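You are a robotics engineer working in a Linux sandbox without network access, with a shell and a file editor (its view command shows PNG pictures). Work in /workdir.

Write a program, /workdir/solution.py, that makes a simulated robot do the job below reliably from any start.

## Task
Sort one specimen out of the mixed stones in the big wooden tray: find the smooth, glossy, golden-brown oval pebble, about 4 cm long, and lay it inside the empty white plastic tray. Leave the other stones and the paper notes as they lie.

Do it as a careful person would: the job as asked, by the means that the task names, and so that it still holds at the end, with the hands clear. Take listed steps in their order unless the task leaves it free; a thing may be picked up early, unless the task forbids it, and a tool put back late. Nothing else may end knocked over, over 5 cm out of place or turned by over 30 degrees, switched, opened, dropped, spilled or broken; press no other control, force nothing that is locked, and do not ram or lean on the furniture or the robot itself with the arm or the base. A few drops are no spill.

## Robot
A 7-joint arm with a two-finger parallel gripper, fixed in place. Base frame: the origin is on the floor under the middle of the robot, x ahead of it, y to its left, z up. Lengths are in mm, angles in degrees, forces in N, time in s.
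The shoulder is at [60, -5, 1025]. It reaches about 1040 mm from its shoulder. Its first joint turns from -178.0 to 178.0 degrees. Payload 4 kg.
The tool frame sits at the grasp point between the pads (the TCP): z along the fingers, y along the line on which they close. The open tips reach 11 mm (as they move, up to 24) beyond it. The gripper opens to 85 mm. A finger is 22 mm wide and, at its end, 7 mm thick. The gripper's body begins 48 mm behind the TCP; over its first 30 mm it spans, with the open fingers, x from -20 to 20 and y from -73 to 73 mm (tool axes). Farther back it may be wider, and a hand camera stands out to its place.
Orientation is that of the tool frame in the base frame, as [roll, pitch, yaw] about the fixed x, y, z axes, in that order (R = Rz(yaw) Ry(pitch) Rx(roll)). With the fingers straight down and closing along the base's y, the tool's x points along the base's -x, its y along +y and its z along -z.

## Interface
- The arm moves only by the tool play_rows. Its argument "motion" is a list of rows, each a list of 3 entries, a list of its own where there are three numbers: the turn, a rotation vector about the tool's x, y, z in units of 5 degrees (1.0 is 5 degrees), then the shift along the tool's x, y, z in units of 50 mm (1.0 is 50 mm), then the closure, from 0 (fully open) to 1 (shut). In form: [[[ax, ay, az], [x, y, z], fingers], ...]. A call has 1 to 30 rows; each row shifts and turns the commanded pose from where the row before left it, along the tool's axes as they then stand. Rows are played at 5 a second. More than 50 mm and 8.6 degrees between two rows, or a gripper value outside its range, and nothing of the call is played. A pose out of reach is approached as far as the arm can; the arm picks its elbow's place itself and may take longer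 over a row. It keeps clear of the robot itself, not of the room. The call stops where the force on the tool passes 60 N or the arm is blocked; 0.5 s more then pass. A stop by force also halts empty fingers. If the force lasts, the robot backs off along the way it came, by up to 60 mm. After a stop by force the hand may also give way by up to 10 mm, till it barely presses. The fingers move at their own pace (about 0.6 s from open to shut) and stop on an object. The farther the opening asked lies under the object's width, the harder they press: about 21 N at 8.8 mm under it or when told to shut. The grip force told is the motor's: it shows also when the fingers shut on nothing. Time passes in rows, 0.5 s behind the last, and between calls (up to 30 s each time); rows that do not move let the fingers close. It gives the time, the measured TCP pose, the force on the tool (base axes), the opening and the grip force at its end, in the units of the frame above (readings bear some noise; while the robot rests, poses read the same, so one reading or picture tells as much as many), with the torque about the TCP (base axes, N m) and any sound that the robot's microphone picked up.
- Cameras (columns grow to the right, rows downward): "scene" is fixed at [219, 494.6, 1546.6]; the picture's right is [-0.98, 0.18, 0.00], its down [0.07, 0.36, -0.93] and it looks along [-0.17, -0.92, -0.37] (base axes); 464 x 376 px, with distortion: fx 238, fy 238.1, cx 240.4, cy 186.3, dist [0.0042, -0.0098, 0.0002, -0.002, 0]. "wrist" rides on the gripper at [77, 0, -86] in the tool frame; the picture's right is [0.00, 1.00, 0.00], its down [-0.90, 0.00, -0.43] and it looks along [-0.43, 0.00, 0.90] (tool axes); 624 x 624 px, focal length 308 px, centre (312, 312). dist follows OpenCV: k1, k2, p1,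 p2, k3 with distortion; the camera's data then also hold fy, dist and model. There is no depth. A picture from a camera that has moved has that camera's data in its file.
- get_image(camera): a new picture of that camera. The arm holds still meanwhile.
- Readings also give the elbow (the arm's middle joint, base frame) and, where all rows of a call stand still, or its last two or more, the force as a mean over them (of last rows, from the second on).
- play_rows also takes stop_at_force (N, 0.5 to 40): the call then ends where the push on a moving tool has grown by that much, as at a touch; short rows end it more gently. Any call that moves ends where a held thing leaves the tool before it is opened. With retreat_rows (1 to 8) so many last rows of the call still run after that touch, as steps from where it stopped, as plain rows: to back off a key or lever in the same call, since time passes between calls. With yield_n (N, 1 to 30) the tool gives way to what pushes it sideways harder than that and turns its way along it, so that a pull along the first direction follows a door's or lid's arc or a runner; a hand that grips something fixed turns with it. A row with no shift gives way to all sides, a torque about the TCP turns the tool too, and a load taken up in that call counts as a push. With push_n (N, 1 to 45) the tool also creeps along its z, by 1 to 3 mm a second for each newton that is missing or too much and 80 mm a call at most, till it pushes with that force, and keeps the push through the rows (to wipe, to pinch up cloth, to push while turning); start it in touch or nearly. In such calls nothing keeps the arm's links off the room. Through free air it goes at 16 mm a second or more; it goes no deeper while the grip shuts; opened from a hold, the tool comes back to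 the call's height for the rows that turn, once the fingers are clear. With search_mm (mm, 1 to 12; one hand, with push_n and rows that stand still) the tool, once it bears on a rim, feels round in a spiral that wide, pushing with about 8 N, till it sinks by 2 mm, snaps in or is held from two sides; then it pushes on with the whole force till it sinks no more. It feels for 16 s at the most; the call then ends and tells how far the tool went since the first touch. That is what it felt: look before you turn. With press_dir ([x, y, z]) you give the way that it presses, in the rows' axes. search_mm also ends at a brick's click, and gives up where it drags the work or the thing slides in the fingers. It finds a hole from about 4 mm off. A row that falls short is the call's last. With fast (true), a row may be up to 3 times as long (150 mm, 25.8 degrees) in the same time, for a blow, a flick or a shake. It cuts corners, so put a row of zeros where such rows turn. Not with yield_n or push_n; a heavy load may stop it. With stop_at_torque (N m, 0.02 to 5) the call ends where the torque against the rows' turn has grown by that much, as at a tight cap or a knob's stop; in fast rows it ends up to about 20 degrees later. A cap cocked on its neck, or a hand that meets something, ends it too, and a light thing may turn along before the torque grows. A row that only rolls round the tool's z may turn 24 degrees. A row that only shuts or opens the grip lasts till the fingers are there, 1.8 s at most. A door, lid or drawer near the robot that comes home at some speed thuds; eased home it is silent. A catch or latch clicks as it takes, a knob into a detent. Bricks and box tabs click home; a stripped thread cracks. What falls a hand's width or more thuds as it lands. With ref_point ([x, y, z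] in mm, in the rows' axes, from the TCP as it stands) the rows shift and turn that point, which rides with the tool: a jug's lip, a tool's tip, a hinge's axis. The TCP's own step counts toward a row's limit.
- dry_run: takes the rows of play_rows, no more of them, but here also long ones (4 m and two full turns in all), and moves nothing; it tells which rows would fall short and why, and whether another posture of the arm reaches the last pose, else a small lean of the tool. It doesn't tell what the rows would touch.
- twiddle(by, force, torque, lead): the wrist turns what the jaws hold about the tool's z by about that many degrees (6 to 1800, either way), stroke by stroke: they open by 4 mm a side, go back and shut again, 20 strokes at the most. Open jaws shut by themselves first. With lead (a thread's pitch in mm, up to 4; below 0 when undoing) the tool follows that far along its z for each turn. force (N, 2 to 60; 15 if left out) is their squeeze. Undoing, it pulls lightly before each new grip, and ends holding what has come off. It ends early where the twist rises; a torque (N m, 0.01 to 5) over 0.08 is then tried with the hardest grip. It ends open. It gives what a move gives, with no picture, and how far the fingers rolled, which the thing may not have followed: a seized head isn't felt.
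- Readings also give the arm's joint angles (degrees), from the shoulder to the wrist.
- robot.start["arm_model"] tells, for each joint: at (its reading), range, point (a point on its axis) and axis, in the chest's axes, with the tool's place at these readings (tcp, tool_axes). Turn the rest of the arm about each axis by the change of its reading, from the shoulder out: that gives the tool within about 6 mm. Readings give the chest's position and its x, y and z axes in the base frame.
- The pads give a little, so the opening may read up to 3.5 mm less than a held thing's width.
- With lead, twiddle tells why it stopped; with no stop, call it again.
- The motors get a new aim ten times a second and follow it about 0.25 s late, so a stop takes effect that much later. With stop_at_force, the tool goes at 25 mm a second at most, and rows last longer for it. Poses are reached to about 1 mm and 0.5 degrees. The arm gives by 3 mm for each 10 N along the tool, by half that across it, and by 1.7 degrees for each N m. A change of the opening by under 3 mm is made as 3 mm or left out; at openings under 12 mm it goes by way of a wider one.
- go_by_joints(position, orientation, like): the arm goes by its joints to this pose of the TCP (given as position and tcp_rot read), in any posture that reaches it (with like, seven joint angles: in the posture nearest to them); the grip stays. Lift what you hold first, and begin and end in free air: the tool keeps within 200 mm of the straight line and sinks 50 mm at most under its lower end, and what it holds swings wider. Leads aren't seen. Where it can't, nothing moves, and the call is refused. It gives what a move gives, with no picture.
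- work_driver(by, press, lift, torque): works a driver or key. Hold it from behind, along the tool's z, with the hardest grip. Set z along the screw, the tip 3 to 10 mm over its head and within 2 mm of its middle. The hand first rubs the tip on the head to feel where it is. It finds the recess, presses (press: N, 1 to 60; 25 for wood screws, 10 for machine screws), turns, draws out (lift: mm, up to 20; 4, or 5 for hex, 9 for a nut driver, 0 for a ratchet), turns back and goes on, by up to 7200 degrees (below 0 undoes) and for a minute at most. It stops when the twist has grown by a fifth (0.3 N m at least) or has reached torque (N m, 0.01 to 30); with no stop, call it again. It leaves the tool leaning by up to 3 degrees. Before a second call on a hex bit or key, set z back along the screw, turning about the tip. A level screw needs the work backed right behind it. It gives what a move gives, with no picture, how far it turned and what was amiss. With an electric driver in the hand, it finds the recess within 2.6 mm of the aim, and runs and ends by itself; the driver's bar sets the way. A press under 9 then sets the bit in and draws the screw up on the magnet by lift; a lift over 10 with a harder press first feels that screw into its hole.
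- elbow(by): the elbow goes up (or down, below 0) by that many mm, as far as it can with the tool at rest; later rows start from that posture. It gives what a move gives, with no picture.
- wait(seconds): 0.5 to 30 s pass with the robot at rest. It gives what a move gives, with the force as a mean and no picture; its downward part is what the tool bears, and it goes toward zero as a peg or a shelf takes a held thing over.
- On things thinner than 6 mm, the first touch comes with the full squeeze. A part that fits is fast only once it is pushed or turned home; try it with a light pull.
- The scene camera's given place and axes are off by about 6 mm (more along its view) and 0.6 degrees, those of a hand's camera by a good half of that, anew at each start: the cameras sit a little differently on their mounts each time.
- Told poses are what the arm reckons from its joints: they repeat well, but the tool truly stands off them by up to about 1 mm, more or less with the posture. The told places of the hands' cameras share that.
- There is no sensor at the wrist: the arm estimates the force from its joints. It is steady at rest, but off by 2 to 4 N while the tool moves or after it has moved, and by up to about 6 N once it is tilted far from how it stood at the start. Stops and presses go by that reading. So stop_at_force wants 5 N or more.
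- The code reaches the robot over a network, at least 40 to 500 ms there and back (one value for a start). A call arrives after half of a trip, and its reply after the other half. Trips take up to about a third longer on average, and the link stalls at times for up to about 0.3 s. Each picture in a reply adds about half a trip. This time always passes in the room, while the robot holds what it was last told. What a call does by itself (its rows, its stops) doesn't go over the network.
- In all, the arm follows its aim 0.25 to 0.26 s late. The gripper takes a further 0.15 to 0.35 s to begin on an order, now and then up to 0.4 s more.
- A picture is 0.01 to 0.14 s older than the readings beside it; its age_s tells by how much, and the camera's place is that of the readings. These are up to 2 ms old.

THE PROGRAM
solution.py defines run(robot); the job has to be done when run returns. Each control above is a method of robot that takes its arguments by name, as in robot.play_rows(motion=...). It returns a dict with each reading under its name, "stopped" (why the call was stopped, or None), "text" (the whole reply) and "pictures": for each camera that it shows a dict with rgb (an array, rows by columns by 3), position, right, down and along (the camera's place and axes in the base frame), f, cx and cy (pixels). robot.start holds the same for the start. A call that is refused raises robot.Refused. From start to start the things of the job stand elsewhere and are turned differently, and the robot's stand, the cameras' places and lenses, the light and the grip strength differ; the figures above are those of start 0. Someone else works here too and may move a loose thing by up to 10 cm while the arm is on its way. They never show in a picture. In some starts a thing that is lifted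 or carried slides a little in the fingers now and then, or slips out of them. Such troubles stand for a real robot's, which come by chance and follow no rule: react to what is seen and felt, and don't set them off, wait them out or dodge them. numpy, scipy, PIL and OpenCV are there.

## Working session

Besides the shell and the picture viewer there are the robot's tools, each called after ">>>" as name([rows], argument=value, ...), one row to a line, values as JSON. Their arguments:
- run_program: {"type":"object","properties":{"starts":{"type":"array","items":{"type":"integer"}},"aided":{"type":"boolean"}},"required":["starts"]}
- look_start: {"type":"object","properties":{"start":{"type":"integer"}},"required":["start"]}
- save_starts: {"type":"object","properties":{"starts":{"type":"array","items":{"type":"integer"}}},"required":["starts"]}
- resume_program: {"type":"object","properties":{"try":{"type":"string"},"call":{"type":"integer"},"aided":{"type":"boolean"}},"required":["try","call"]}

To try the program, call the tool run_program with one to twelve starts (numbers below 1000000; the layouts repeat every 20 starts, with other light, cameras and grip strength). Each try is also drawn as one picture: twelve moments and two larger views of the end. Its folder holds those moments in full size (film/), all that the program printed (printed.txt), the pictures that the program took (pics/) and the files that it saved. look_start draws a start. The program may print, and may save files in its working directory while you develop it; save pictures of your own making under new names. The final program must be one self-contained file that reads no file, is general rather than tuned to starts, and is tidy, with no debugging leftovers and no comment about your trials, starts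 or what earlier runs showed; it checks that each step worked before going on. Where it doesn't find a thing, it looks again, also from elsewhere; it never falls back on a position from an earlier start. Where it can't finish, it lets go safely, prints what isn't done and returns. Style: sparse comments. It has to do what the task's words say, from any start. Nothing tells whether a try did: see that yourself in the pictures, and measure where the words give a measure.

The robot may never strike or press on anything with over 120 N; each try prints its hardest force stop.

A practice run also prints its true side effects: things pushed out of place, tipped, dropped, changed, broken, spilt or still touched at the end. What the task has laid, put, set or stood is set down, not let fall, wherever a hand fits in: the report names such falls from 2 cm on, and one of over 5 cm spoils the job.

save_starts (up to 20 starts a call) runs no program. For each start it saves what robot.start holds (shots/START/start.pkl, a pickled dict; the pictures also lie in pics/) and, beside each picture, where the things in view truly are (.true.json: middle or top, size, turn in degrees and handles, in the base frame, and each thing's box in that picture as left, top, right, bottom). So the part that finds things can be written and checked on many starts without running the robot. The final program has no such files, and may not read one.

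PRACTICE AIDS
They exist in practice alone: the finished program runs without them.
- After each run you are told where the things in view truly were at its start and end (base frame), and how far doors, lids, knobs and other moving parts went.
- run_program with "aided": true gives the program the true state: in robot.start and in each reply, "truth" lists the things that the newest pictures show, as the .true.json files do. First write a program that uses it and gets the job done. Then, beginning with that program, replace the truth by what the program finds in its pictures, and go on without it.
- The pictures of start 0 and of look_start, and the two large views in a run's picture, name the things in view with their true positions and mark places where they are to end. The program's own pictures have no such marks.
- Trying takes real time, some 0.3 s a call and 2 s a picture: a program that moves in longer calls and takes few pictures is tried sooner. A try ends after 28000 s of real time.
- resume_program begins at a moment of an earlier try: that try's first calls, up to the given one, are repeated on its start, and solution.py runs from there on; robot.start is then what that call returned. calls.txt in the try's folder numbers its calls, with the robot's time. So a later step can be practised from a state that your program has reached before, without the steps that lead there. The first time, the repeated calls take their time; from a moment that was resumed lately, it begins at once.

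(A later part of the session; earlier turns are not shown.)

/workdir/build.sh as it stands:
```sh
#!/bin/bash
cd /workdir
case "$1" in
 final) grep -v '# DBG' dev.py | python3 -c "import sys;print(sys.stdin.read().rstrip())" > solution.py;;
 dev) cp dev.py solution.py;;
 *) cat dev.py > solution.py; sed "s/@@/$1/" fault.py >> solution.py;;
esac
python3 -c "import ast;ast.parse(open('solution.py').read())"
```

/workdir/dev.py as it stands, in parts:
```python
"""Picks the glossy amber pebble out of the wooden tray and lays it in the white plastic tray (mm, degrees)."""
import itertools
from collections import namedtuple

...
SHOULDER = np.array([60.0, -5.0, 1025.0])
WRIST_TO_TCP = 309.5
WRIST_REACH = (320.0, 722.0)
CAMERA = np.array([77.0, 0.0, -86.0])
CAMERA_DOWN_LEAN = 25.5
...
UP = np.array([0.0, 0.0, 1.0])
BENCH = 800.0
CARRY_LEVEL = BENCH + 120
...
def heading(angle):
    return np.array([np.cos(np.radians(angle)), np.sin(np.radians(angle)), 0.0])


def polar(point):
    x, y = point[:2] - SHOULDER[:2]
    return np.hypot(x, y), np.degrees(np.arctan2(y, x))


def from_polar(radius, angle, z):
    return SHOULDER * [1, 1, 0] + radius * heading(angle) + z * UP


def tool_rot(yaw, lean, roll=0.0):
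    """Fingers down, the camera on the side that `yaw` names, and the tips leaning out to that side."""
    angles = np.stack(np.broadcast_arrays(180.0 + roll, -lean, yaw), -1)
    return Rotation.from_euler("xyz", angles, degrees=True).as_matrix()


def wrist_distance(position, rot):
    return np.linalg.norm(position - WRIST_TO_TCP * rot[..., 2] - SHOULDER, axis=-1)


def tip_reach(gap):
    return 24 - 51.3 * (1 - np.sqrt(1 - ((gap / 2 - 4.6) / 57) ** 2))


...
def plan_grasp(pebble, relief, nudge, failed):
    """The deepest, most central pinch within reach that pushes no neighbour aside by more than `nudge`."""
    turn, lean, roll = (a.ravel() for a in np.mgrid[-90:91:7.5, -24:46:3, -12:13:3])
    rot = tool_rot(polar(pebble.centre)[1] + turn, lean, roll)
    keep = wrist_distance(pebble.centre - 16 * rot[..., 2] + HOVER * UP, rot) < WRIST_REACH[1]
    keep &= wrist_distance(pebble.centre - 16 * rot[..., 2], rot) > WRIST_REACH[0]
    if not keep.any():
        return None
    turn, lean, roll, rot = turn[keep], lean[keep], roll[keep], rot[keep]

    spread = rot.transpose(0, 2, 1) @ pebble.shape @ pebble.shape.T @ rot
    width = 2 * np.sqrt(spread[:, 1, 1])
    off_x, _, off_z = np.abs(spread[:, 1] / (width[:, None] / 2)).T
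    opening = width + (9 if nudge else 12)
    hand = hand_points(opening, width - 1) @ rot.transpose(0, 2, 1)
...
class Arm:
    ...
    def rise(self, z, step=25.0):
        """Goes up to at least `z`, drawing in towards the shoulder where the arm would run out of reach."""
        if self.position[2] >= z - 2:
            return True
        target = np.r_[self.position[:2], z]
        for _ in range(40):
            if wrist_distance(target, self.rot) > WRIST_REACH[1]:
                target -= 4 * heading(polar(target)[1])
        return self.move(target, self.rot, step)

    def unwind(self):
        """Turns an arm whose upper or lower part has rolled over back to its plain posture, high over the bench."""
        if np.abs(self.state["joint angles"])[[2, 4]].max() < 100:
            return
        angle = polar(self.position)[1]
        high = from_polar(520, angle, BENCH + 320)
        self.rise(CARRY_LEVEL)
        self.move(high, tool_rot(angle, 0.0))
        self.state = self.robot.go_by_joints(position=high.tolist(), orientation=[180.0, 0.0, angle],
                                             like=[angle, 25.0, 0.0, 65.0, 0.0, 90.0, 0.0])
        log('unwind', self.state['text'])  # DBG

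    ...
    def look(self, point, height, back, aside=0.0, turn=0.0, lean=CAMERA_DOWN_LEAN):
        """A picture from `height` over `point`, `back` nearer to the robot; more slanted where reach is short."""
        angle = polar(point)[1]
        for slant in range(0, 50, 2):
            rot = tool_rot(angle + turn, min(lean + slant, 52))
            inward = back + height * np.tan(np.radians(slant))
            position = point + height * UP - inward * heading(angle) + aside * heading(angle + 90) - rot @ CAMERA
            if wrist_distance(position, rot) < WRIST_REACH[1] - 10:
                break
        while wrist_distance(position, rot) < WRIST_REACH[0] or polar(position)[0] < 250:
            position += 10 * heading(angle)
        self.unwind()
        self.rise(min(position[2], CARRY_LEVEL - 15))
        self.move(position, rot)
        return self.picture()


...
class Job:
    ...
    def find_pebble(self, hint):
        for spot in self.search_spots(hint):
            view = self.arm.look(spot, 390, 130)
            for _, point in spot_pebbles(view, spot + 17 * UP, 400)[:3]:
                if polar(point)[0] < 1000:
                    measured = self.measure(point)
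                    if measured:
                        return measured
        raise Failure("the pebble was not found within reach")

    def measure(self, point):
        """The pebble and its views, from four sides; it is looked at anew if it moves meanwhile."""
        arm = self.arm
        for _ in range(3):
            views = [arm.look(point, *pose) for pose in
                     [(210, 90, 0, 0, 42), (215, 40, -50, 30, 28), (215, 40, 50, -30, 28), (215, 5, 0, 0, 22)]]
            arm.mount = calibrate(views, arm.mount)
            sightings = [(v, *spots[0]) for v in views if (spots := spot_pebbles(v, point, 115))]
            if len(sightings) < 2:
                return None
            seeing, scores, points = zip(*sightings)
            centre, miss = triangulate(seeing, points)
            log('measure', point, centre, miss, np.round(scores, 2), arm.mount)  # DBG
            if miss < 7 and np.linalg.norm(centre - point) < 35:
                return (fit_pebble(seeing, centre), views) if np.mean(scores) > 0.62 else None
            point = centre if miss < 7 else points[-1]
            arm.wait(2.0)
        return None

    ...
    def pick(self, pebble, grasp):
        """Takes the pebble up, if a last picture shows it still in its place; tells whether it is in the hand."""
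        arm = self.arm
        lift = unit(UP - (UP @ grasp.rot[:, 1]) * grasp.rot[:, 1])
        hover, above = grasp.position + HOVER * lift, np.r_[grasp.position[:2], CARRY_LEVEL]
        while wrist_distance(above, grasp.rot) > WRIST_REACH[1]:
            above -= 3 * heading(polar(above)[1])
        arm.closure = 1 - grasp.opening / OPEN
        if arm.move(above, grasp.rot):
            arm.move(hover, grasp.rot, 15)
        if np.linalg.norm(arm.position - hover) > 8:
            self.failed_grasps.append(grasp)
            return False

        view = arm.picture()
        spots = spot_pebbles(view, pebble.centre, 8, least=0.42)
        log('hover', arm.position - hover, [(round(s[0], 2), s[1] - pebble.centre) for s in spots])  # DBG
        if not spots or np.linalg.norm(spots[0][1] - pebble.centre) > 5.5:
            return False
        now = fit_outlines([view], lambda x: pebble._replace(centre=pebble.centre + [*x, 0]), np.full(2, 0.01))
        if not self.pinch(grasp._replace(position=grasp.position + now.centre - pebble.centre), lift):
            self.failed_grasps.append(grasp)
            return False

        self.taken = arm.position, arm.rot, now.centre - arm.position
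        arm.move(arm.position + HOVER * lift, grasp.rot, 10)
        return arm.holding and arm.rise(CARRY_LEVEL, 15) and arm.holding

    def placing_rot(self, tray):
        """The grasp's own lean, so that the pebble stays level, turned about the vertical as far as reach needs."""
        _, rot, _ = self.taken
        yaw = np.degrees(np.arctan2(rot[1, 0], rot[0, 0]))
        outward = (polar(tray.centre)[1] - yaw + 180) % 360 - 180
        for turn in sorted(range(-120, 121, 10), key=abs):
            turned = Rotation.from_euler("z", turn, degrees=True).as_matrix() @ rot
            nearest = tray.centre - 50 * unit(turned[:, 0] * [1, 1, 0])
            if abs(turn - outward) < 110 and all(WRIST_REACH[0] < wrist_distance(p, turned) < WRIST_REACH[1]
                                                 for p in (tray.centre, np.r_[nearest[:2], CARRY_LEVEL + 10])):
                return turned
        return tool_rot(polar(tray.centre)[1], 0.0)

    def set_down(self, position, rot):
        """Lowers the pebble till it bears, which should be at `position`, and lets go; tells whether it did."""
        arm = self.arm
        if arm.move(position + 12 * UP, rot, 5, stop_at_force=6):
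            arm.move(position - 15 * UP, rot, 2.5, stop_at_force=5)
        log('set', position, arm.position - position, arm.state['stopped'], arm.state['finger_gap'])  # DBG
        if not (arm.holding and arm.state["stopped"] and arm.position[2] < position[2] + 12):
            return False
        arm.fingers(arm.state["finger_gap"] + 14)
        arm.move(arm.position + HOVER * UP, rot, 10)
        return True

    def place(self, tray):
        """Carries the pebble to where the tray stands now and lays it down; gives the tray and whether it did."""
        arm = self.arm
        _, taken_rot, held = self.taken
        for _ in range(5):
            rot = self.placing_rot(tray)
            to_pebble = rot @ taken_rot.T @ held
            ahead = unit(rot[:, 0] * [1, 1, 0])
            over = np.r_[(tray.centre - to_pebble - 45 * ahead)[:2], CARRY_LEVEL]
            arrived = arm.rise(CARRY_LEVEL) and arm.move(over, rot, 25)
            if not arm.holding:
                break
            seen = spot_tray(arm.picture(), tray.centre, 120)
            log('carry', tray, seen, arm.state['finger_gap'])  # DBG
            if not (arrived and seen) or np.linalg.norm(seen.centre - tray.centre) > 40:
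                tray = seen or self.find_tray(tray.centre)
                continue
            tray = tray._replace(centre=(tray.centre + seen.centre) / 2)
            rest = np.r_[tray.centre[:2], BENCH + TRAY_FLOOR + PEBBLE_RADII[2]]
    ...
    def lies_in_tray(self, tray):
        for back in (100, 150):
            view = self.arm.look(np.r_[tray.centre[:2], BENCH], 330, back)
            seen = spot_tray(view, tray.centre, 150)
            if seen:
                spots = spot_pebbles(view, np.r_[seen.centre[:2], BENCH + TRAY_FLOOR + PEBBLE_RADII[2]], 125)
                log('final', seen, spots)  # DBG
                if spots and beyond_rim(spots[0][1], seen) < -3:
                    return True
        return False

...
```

View /workdir/runs/018_start471638/film.png

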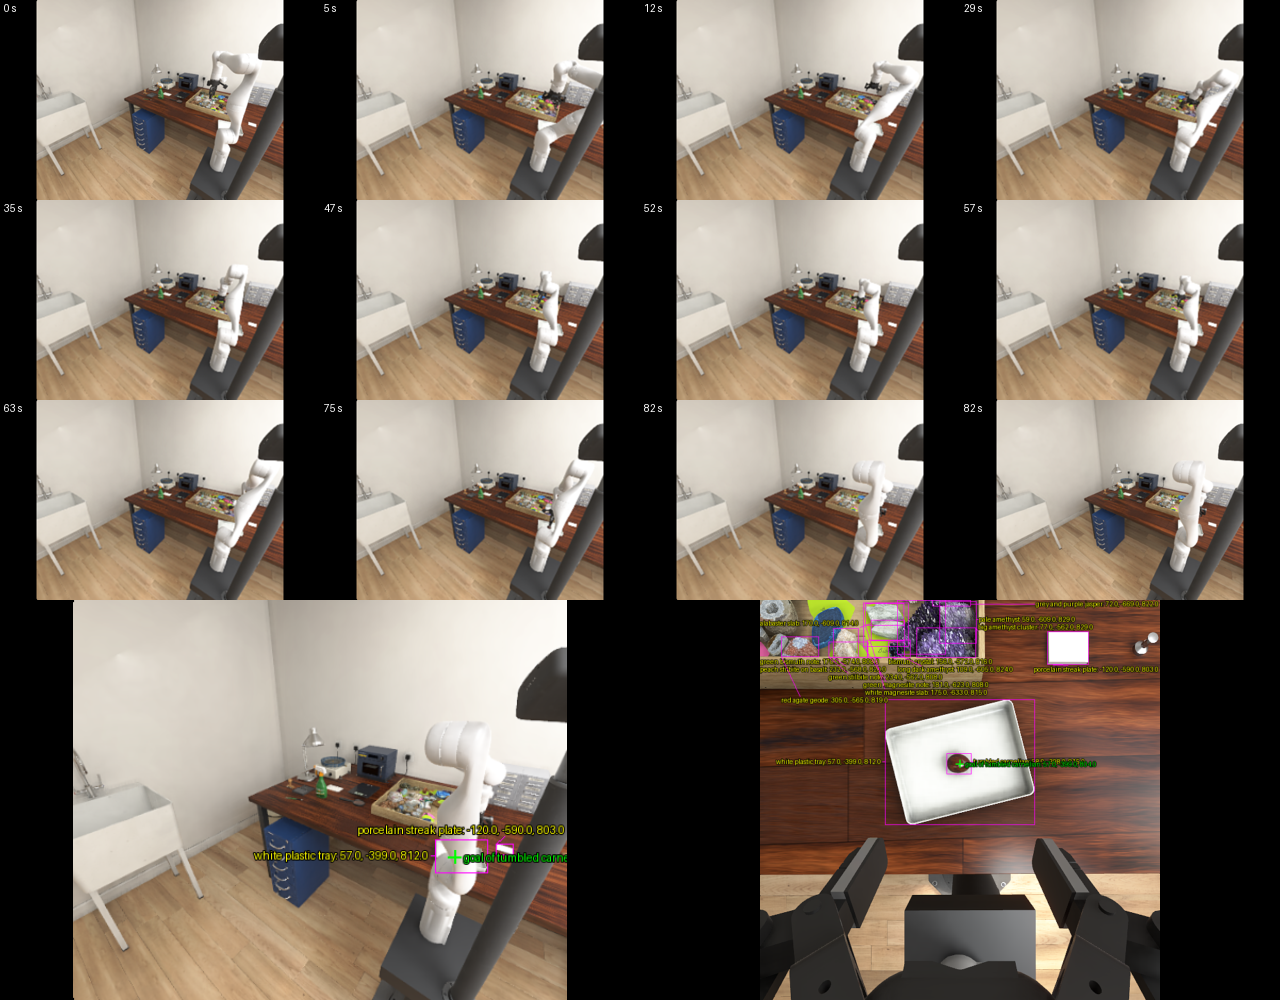

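```bash
cd /workdir && python3 - <<'E'
s=open('dev.py').read()
def rep(a,b):
    global s
    assert s.count(a)==1,(s.count(a),a)
    s=s.replace(a,b)
rep('''WRIST_TO_TCP = 309.5
WRIST_REACH = (320.0, 722.0)
''','''UPPER_ARM, FOREARM, WRIST_TO_TCP = 421.0, 314.5, 309.5
WRIST_REACH = 722.0
''')
rep('''def tip_reach(gap):
''','''def is_cramped(position, rot):
    """Whether a pose folds the arm, draws its elbow over the shoulder or straightens its wrist."""
    x, y, z = np.moveaxis(position - WRIST_TO_TCP * rot[..., 2] - SHOULDER, -1, 0)
    out = np.hypot(x, y)
    distance, slope = np.hypot(out, z), np.arctan2(z, out)
    at_shoulder, at_wrist = (np.arccos(np.clip((a ** 2 + distance ** 2 - b ** 2) / (2 * a * distance), -1, 1))
                             for a, b in itertools.permutations((UPPER_ARM, FOREARM)))
    tool_slope = np.arctan2(rot[..., 2, 2] * out, rot[..., 0, 2] * x + rot[..., 1, 2] * y)
    return (distance < 320) | (np.degrees(slope + at_shoulder) > 82) | (np.degrees(slope - at_wrist - tool_slope) < 12)


def tip_reach(gap):
''')
rep('''HOVER * UP, rot) < WRIST_REACH[1]
    keep &= wrist_distance(pebble.centre - 16 * rot[..., 2], rot) > WRIST_REACH[0]
''','''HOVER * UP, rot) < WRIST_REACH
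    keep &= ~is_cramped(pebble.centre - 16 * rot[..., 2], rot)
''')
rep('''            if wrist_distance(target, self.rot) > WRIST_REACH[1]:''','''            if wrist_distance(target, self.rot) > WRIST_REACH:''')
rep('''        """A picture from `height` over `point`, `back` nearer to the robot; more slanted where reach is short."""
        angle = polar(point)[1]
        for slant in range(0, 50, 2):
''','''        """A picture from `height` over `point`, `back` nearer to the robot, slanted as far as the arm needs."""
        angle = polar(point)[1]
        for slant in sorted(range(-46, 50, 2), key=abs):
''')
rep('''            if wrist_distance(position, rot) < WRIST_REACH[1] - 10:
                break
        while wrist_distance(position, rot) < WRIST_REACH[0] or polar(position)[0] < 250:
            position += 10 * heading(angle)
''','''            if wrist_distance(position, rot) < WRIST_REACH - 10 and not is_cramped(position, rot):
                break
        else:
            rot, position = tool_rot(angle, 0.0), from_polar(520, angle, BENCH + 320)
''')
rep('''                if polar(point)[0] < 1000:''','''                if 250 < polar(point)[0] < 1000:''')
rep('''[(210, 90, 0, 0, 42), ''','''[(210, 90, 0, 0, 28), ''')
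rep('''        while wrist_distance(above, grasp.rot) > WRIST_REACH[1]:''','''        while wrist_distance(above, grasp.rot) > WRIST_REACH:''')
rep('''            if abs(turn - outward) < 110 and all(WRIST_REACH[0] < wrist_distance(p, turned) < WRIST_REACH[1]
                                                 for p in (tray.centre, np.r_[nearest[:2], CARRY_LEVEL + 10])):
                return turned
''','''            stations = np.array([tray.centre, np.r_[nearest[:2], CARRY_LEVEL + 10]])
            awkward = is_cramped(stations, turned) | (wrist_distance(stations, turned) > WRIST_REACH)
            if abs(turn - outward) < 110 and not awkward.any():
                return turned
''')
rep('''        self.state = self.robot.go_by_joints(position=high.tolist(), orientation=[180.0, 0.0, angle],
                                             like=[angle, 25.0, 0.0, 65.0, 0.0, 90.0, 0.0])
''','''        with contextlib.suppress(self.robot.Refused):
            self.state = self.robot.go_by_joints(position=high.tolist(), orientation=[180.0, 0.0, angle],
                                                 like=[angle, 30.0, 0.0, 55.0, 0.0, 95.0, 0.0])
''')
rep('import itertools\n','import contextlib\nimport itertools\n')
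rep('''            arrived = arm.rise(CARRY_LEVEL) and arm.move(over, rot, 25)
''','''            arm.unwind()
            arrived = arm.rise(CARRY_LEVEL) and arm.move(over, rot, 25)
''')
rep('''        if not (arm.holding and arm.state["stopped"] and arm.position[2] < position[2] + 12):
            return False
''','''        offset = arm.position - position
        if not (arm.holding and arm.state["stopped"] and offset[2] < 12 and np.linalg.norm(offset[:2]) < 10):
            return False
''')
open('dev.py','w').write(s)
E
grep -n "WRIST_REACH" dev.py; ./build.sh final; awk 'length>120{print FILENAME": "FNR}' solution.py
cat > t16.py <<'E'
import dev,numpy as np,glob,json
from dev import *
np.set_printoptions(precision=0,suppress=True,linewidth=200)
class A(Arm):
    def __init__(s): s.mount=np.zeros(6)
    def unwind(s): pass
    def rise(s,z): pass
    def move(s,p,r): s.p,s.r=p,r
    def picture(s): return s.p,s.r
a=A()
for R in (255,280,330,400,480,550,600,700,800,900,990):
    print('R',R)
    for pose,z in [((440,160),800),((330,110),825),((390,110),825),((390,130),800),((330,100),800),((330,150),800),((210, 90, 0, 0, 28),817), ((215, 40, -50, 30, 28),817), ((215, 40, 50, -30, 28),817), ((215, 5, 0, 0, 22),817)]:
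        p,r=a.look(from_polar(R,0,z),*pose)
        cam=p+r@CAMERA
        print('   ',pose,'tcp',p-[60,-5,0],'cam back',round(R+60-cam[0]),'lean',round(np.degrees(np.arcsin(r[2,0]))),'d',round(wrist_distance(p,r)))
E
python3 t16.py
```

```text
13:WRIST_REACH = 722.0
449:    keep = wrist_distance(pebble.centre - 16 * rot[..., 2] + HOVER * UP, rot) < WRIST_REACH
535:            if wrist_distance(target, self.rot) > WRIST_REACH:
570:            if wrist_distance(position, rot) < WRIST_REACH - 10 and not is_cramped(position, rot):
660:        while wrist_distance(above, grasp.rot) > WRIST_REACH:
692:            awkward = is_cramped(stations, turned) | (wrist_distance(stations, turned) > WRIST_REACH)
R 255
    (440, 160) tcp [-119.   -0. 1126.] cam back 394 lean 52 d 465
    (330, 110) tcp [ -57.   -0. 1041.] cam back 333 lean 52 d 365
    (390, 110) tcp [ -98.   -0. 1101.] cam back 373 lean 52 d 434
    (390, 130) tcp [ -80.   -0. 1076.] cam back 355 lean 52 d 404
    (330, 100) tcp [ -31.   -0. 1016.] cam back 306 lean 52 d 330
    (330, 150) tcp [ -37.   -0. 1016.] cam back 311 lean 52 d 334
    (210, 90, 0, 0, 28) tcp [259.  -0. 962.] cam back -99 lean -14 d 409
    (215, 40, -50, 30, 28) tcp [286. -93. 955.] cam back -105 lean -6 d 401
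    (215, 40, 50, -30, 28) tcp [286.  93. 955.] cam back -105 lean -6 d 401
    (215, 5, 0, 0, 22) tcp [286.  -0. 958.] cam back -119 lean -8 d 407
R 280
    (440, 160) tcp [-114.   -0. 1126.] cam back 414 lean 52 d 462
    (330, 110) tcp [ 318.   -0. 1084.] cam back -130 lean -10 d 522
    (390, 110) tcp [ 344.   -0. 1141.] cam back -153 lean -8 d 575
    (390, 130) tcp [ -93.   -0. 1076.] cam back 393 lean 52 d 415
    (330, 100) tcp [ 328.   -0. 1059.] cam back -140 lean -10 d 513
    (330, 150) tcp [ -25.   -0. 1016.] cam back 325 lean 52 d 325
    (210, 90, 0, 0, 28) tcp [263.  -0. 956.] cam back -74 lean -10 d 395
    (215, 40, -50, 30, 28) tcp [295. -90. 949.] cam back -84 lean -2 d 392
    (215, 40, 50, -30, 28) tcp [295.  90. 949.] cam back -84 lean -2 d 392
    (215, 5, 0, 0, 22) tcp [297.  -0. 952.] cam back -100 lean -4 d 396
R 330
    (440, 160) tcp [ 359.   -0. 1163.] cam back -115 lean -6 d 595
    (330, 110) tcp [ 340.   -0. 1078.] cam back -96 lean -6 d 520
    (390, 110) tcp [ 362.   -0. 1135.] cam back -115 lean -4 d 570
    (390, 130) tcp [ 357.   -0. 1113.] cam back -114 lean -6 d 557
    (330, 100) tcp [ 350.   -0. 1053.] cam back -106 lean -6 d 511
    (330, 150) tcp [ 328.   -0. 1059.] cam back -90 lean -10 d 513
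    (210, 90, 0, 0, 28) tcp [296.  -0. 950.] cam back -52 lean -6 d 402
    (215, 40, -50, 30, 28) tcp [318. -84. 938.] cam back -47 lean 6 d 378
    (215, 40, 50, -30, 28) tcp [318.  84. 938.] cam back -47 lean 6 d 378
    (215, 5, 0, 0, 22) tcp [329.  -0. 943.] cam back -73 lean 2 d 392
R 400
    (440, 160) tcp [ 377.   -0. 1155.] cam back -55 lean 0 d 580
    (330, 110) tcp [ 373.   -0. 1070.] cam back -51 lean 0 d 516
    (390, 110) tcp [ 389.   -0. 1127.] cam back -64 lean 2 d 561
    (390, 130) tcp [ 382.   -0. 1105.] cam back -60 lean 0 d 548
    (330, 100) tcp [ 372.   -0. 1042.] cam back -47 lean 2 d 489
    (330, 150) tcp [ 357.   -0. 1050.] cam back -41 lean -4 d 507
    (210, 90, 0, 0, 28) tcp [333.  -0. 936.] cam back -3 lean 4 d 381
    (215, 40, -50, 30, 28) tcp [344. -68. 922.] cam back 25 lean 24 d 324
    (215, 40, 50, -30, 28) tcp [344.  68. 922.] cam back 25 lean 24 d 324
    (215, 5, 0, 0, 22) tcp [371.  -0. 930.] cam back -25 lean 14 d 361
R 480
    (440, 160) tcp [ 412.   -0. 1147.] cam back 0 lean 6 d 575
    (330, 110) tcp [ 412.   -0. 1060.] cam back 3 lean 7 d 505
    (390, 110) tcp [ 432.   -0. 1120.] cam back -17 lean 7 d 561
    (390, 130) tcp [ 412.   -0. 1095.] cam back 3 lean 7 d 529
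    (330, 100) tcp [ 413.   -0. 1032.] cam back 5 lean 10 d 478
    (330, 150) tcp [ 392.   -0. 1039.] cam back 17 lean 3 d 494
    (210, 90, 0, 0, 28) tcp [380.  -0. 921.] cam back 53 lean 18 d 343
    (215, 40, -50, 30, 28) tcp [416. -64. 920.] cam back 40 lean 28 d 362
    (215, 40, 50, -30, 28) tcp [416.  64. 920.] cam back 40 lean 28 d 362
    (215, 5, 0, 0, 22) tcp [436.  -0. 923.] cam back 5 lean 22 d 370
R 550
    (440, 160) tcp [ 441.   -0. 1140.] cam back 50 lean 12 d 565
    (330, 110) tcp [ 447.   -0. 1052.] cam back 52 lean 16 d 488
    (390, 110) tcp [ 458.   -0. 1112.] cam back 41 lean 16 d 537
    (390, 130) tcp [ 448.   -0. 1088.] cam back 47 lean 14 d 523
    (330, 100) tcp [ 449.   -0. 1025.] cam back 54 lean 17 d 462
    (330, 150) tcp [ 424.   -0. 1030.] cam back 68 lean 12 d 476
    (210, 90, 0, 0, 28) tcp [436.  -0. 916.] cam back 83 lean 26 d 345
    (215, 40, -50, 30, 28) tcp [486. -64. 920.] cam back 40 lean 28 d 420
    (215, 40, 50, -30, 28) tcp [486.  64. 920.] cam back 40 lean 28 d 420
    (215, 5, 0, 0, 22) tcp [506.  -0. 923.] cam back 5 lean 22 d 432
R 600
    (440, 160) tcp [ 466.   -0. 1137.] cam back 82 lean 16 d 561
    (330, 110) tcp [ 473.   -0. 1047.] cam back 87 lean 22 d 475
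    (390, 110) tcp [ 487.   -0. 1108.] cam back 69 lean 20 d 537
    (390, 130) tcp [ 477.   -0. 1085.] cam back 75 lean 17 d 523
    (330, 100) tcp [ 475.   -0. 1020.] cam back 88 lean 24 d 449
    (330, 150) tcp [ 449.   -0. 1025.] cam back 104 lean 17 d 462
    (210, 90, 0, 0, 28) tcp [482.  -0. 915.] cam back 90 lean 28 d 375
    (215, 40, -50, 30, 28) tcp [536. -64. 920.] cam back 40 lean 28 d 464
    (215, 40, 50, -30, 28) tcp [536.  64. 920.] cam back 40 lean 28 d 464
    (215, 5, 0, 0, 22) tcp [556.  -0. 923.] cam back 5 lean 22 d 477
R 700
    (440, 160) tcp [ 508.   -0. 1129.] cam back 160 lean 26 d 536
    (330, 110) tcp [ 558.   -0. 1044.] cam back 110 lean 26 d 519
    (390, 110) tcp [ 558.   -0. 1104.] cam back 110 lean 26 d 556
    (390, 130) tcp [ 538.   -0. 1079.] cam back 130 lean 26 d 524
    (330, 100) tcp [ 568.   -0. 1019.] cam back 100 lean 26 d 513
    (330, 150) tcp [ 518.   -0. 1019.] cam back 150 lean 26 d 472
    (210, 90, 0, 0, 28) tcp [582.  -0. 915.] cam back 90 lean 28 d 467
    (215, 40, -50, 30, 28) tcp [636. -64. 920.] cam back 40 lean 28 d 554
    (215, 40, 50, -30, 28) tcp [636.  64. 920.] cam back 40 lean 28 d 554
    (215, 5, 0, 0, 22) tcp [656.  -0. 923.] cam back 5 lean 22 d 571
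R 800
    (440, 160) tcp [ 608.   -0. 1129.] cam back 160 lean 26 d 610
    (330, 110) tcp [ 658.   -0. 1044.] cam back 110 lean 26 d 603
    (390, 110) tcp [ 658.   -0. 1104.] cam back 110 lean 26 d 635
    (390, 130) tcp [ 638.   -0. 1079.] cam back 130 lean 26 d 605
    (330, 100) tcp [ 668.   -0. 1019.] cam back 100 lean 26 d 600
    (330, 150) tcp [ 618.   -0. 1019.] cam back 150 lean 26 d 556
    (210, 90, 0, 0, 28) tcp [682.  -0. 915.] cam back 90 lean 28 d 561
    (215, 40, -50, 30, 28) tcp [736. -64. 920.] cam back 40 lean 28 d 648
    (215, 40, 50, -30, 28) tcp [736.  64. 920.] cam back 40 lean 28 d 648
    (215, 5, 0, 0, 22) tcp [756.  -0. 923.] cam back 5 lean 22 d 666
R 900
    (440, 160) tcp [ 708.   -0. 1129.] cam back 160 lean 26 d 691
    (330, 110) tcp [ 758.   -0. 1044.] cam back 110 lean 26 d 692
    (390, 110) tcp [ 748.   -0. 1103.] cam back 124 lean 28 d 700
    (390, 130) tcp [ 738.   -0. 1079.] cam back 130 lean 26 d 690
    (330, 100) tcp [ 768.   -0. 1019.] cam back 100 lean 26 d 691
    (330, 150) tcp [ 718.   -0. 1019.] cam back 150 lean 26 d 645
    (210, 90, 0, 0, 28) tcp [782.  -0. 915.] cam back 90 lean 28 d 658
    (215, 40, -50, 30, 28) tcp [824. -58. 918.] cam back 63 lean 34 d 705
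    (215, 40, 50, -30, 28) tcp [824.  58. 918.] cam back 63 lean 34 d 705
    (215, 5, 0, 0, 22) tcp [841.  -0. 919.] cam back 35 lean 30 d 705
R 990
    (440, 160) tcp [ 763.   -0. 1126.] cam back 206 lean 32 d 704
    (330, 110) tcp [ 817.   -0. 1041.] cam back 156 lean 33 d 702
    (390, 110) tcp [ 798.   -0. 1100.] cam back 179 lean 35 d 700
    (390, 130) tcp [ 798.   -0. 1076.] cam back 171 lean 32 d 710
    (330, 100) tcp [ 827.   -0. 1016.] cam back 146 lean 33 d 702
    (330, 150) tcp [ 800.   -0. 1018.] cam back 162 lean 28 d 709
    (210, 90, 0, 0, 28) tcp [862.  -0. 913.] cam back 112 lean 34 d 704
    (215, 40, -50, 30, 28) tcp [882. -44. 917.] cam back 118 lean 48 d 708
    (215, 40, 50, -30, 28) tcp [882.  44. 917.] cam back 118 lean 48 d 708
    (215, 5, 0, 0, 22) tcp [907.  -0. 917.] cam back 83 lean 42 d 710
```

```bash
cd /workdir && python3 - <<'E'
s=open('dev.py').read()
def rep(a,b):
    global s
    assert s.count(a)==1,(s.count(a),a)
    s=s.replace(a,b)
rep('''        angle = polar(point)[1]
        for slant in sorted(range(-46, 50, 2), key=abs):
''','''        angle, slant = polar(point)[1], 0
        for _ in range(24):
''')
rep('''            if wrist_distance(position, rot) < WRIST_REACH - 10 and not is_cramped(position, rot):
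                break
        else:
            rot, position = tool_rot(angle, 0.0), from_polar(520, angle, BENCH + 320)
''','''            if wrist_distance(position, rot) > WRIST_REACH - 10:
                slant += 2
            elif is_cramped(position, rot) or (position - SHOULDER) @ heading(angle) < 250:
                slant -= 2
            else:
                break
''')
rep('''        for back in (100, 150):
            view = self.arm.look(np.r_[tray.centre[:2], BENCH], 330, back)
''','''        for pose in [(330, 100), (270, 80, 60)]:
            view = self.arm.look(np.r_[tray.centre[:2], BENCH], *pose)
''')
open('dev.py','w').write(s)
E
sed -i 's/((330,150),800)/((270,80,60),800)/; s/for R in .*/for R in (255,280,330,400,990):/' t16.py; python3 t16.py; ./build.sh dev
```

```text
R 255
    (440, 160) tcp [ 323.   -0. 1169.] cam back -160 lean -10 d 588
    (330, 110) tcp [ 309.   -0. 1088.] cam back -148 lean -12 d 524
    (390, 110) tcp [ 337.   -0. 1144.] cam back -173 lean -10 d 578
    (390, 130) tcp [ 317.   -0. 1119.] cam back -153 lean -10 d 546
    (330, 100) tcp [ 319.   -0. 1063.] cam back -158 lean -12 d 514
    (270, 80, 60) tcp [280.  60. 999.] cam back -116 lean -10 d 441
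    (210, 90, 0, 0, 28) tcp [259.  -0. 962.] cam back -99 lean -14 d 409
    (215, 40, -50, 30, 28) tcp [286. -93. 955.] cam back -105 lean -6 d 401
    (215, 40, 50, -30, 28) tcp [286.  93. 955.] cam back -105 lean -6 d 401
    (215, 5, 0, 0, 22) tcp [286.  -0. 958.] cam back -119 lean -8 d 407
R 280
    (440, 160) tcp [ 328.   -0. 1166.] cam back -137 lean -8 d 583
    (330, 110) tcp [ 318.   -0. 1084.] cam back -130 lean -10 d 522
    (390, 110) tcp [ 344.   -0. 1141.] cam back -153 lean -8 d 575
    (390, 130) tcp [ 342.   -0. 1119.] cam back -153 lean -10 d 564
    (330, 100) tcp [ 328.   -0. 1059.] cam back -140 lean -10 d 513
    (270, 80, 60) tcp [293.  60. 996.] cam back -102 lean -8 d 442
    (210, 90, 0, 0, 28) tcp [263.  -0. 956.] cam back -74 lean -10 d 395
    (215, 40, -50, 30, 28) tcp [295. -90. 949.] cam back -84 lean -2 d 392
    (215, 40, 50, -30, 28) tcp [295.  90. 949.] cam back -84 lean -2 d 392
    (215, 5, 0, 0, 22) tcp [297.  -0. 952.] cam back -100 lean -4 d 396
R 330
    (440, 160) tcp [ 359.   -0. 1163.] cam back -115 lean -6 d 595
    (330, 110) tcp [ 340.   -0. 1078.] cam back -96 lean -6 d 520
    (390, 110) tcp [ 362.   -0. 1135.] cam back -115 lean -4 d 570
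    (390, 130) tcp [ 357.   -0. 1113.] cam back -114 lean -6 d 557
    (330, 100) tcp [ 350.   -0. 1053.] cam back -106 lean -6 d 511
    (270, 80, 60) tcp [322.  60. 990.] cam back -76 lean -4 d 446
    (210, 90, 0, 0, 28) tcp [296.  -0. 950.] cam back -52 lean -6 d 402
    (215, 40, -50, 30, 28) tcp [318. -84. 938.] cam back -47 lean 6 d 378
    (215, 40, 50, -30, 28) tcp [318.  84. 938.] cam back -47 lean 6 d 378
    (215, 5, 0, 0, 22) tcp [329.  -0. 943.] cam back -73 lean 2 d 392
R 400
    (440, 160) tcp [ 377.   -0. 1155.] cam back -55 lean 0 d 580
    (330, 110) tcp [ 373.   -0. 1070.] cam back -51 lean 0 d 516
    (390, 110) tcp [ 389.   -0. 1127.] cam back -64 lean 2 d 561
    (390, 130) tcp [ 382.   -0. 1105.] cam back -60 lean 0 d 548
    (330, 100) tcp [ 372.   -0. 1042.] cam back -47 lean 2 d 489
    (270, 80, 60) tcp [357.  60. 979.] cam back -29 lean 3 d 433
    (210, 90, 0, 0, 28) tcp [333.  -0. 936.] cam back -3 lean 4 d 381
    (215, 40, -50, 30, 28) tcp [344. -68. 922.] cam back 25 lean 24 d 324
    (215, 40, 50, -30, 28) tcp [344.  68. 922.] cam back 25 lean 24 d 324
    (215, 5, 0, 0, 22) tcp [371.  -0. 930.] cam back -25 lean 14 d 361
R 990
    (440, 160) tcp [ 763.   -0. 1126.] cam back 206 lean 32 d 704
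    (330, 110) tcp [ 817.   -0. 1041.] cam back 156 lean 33 d 702
    (390, 110) tcp [ 798.   -0. 1100.] cam back 179 lean 35 d 700
    (390, 130) tcp [ 798.   -0. 1076.] cam back 171 lean 32 d 710
    (330, 100) tcp [ 827.   -0. 1016.] cam back 146 lean 33 d 702
    (270, 80, 60) tcp [850.  60. 955.] cam back 128 lean 35 d 697
    (210, 90, 0, 0, 28) tcp [862.  -0. 913.] cam back 112 lean 34 d 704
    (215, 40, -50, 30, 28) tcp [882. -44. 917.] cam back 118 lean 48 d 708
    (215, 40, 50, -30, 28) tcp [882.  44. 917.] cam back 118 lean 48 d 708
    (215, 5, 0, 0, 22) tcp [907.  -0. 917.] cam back 83 lean 42 d 710
```

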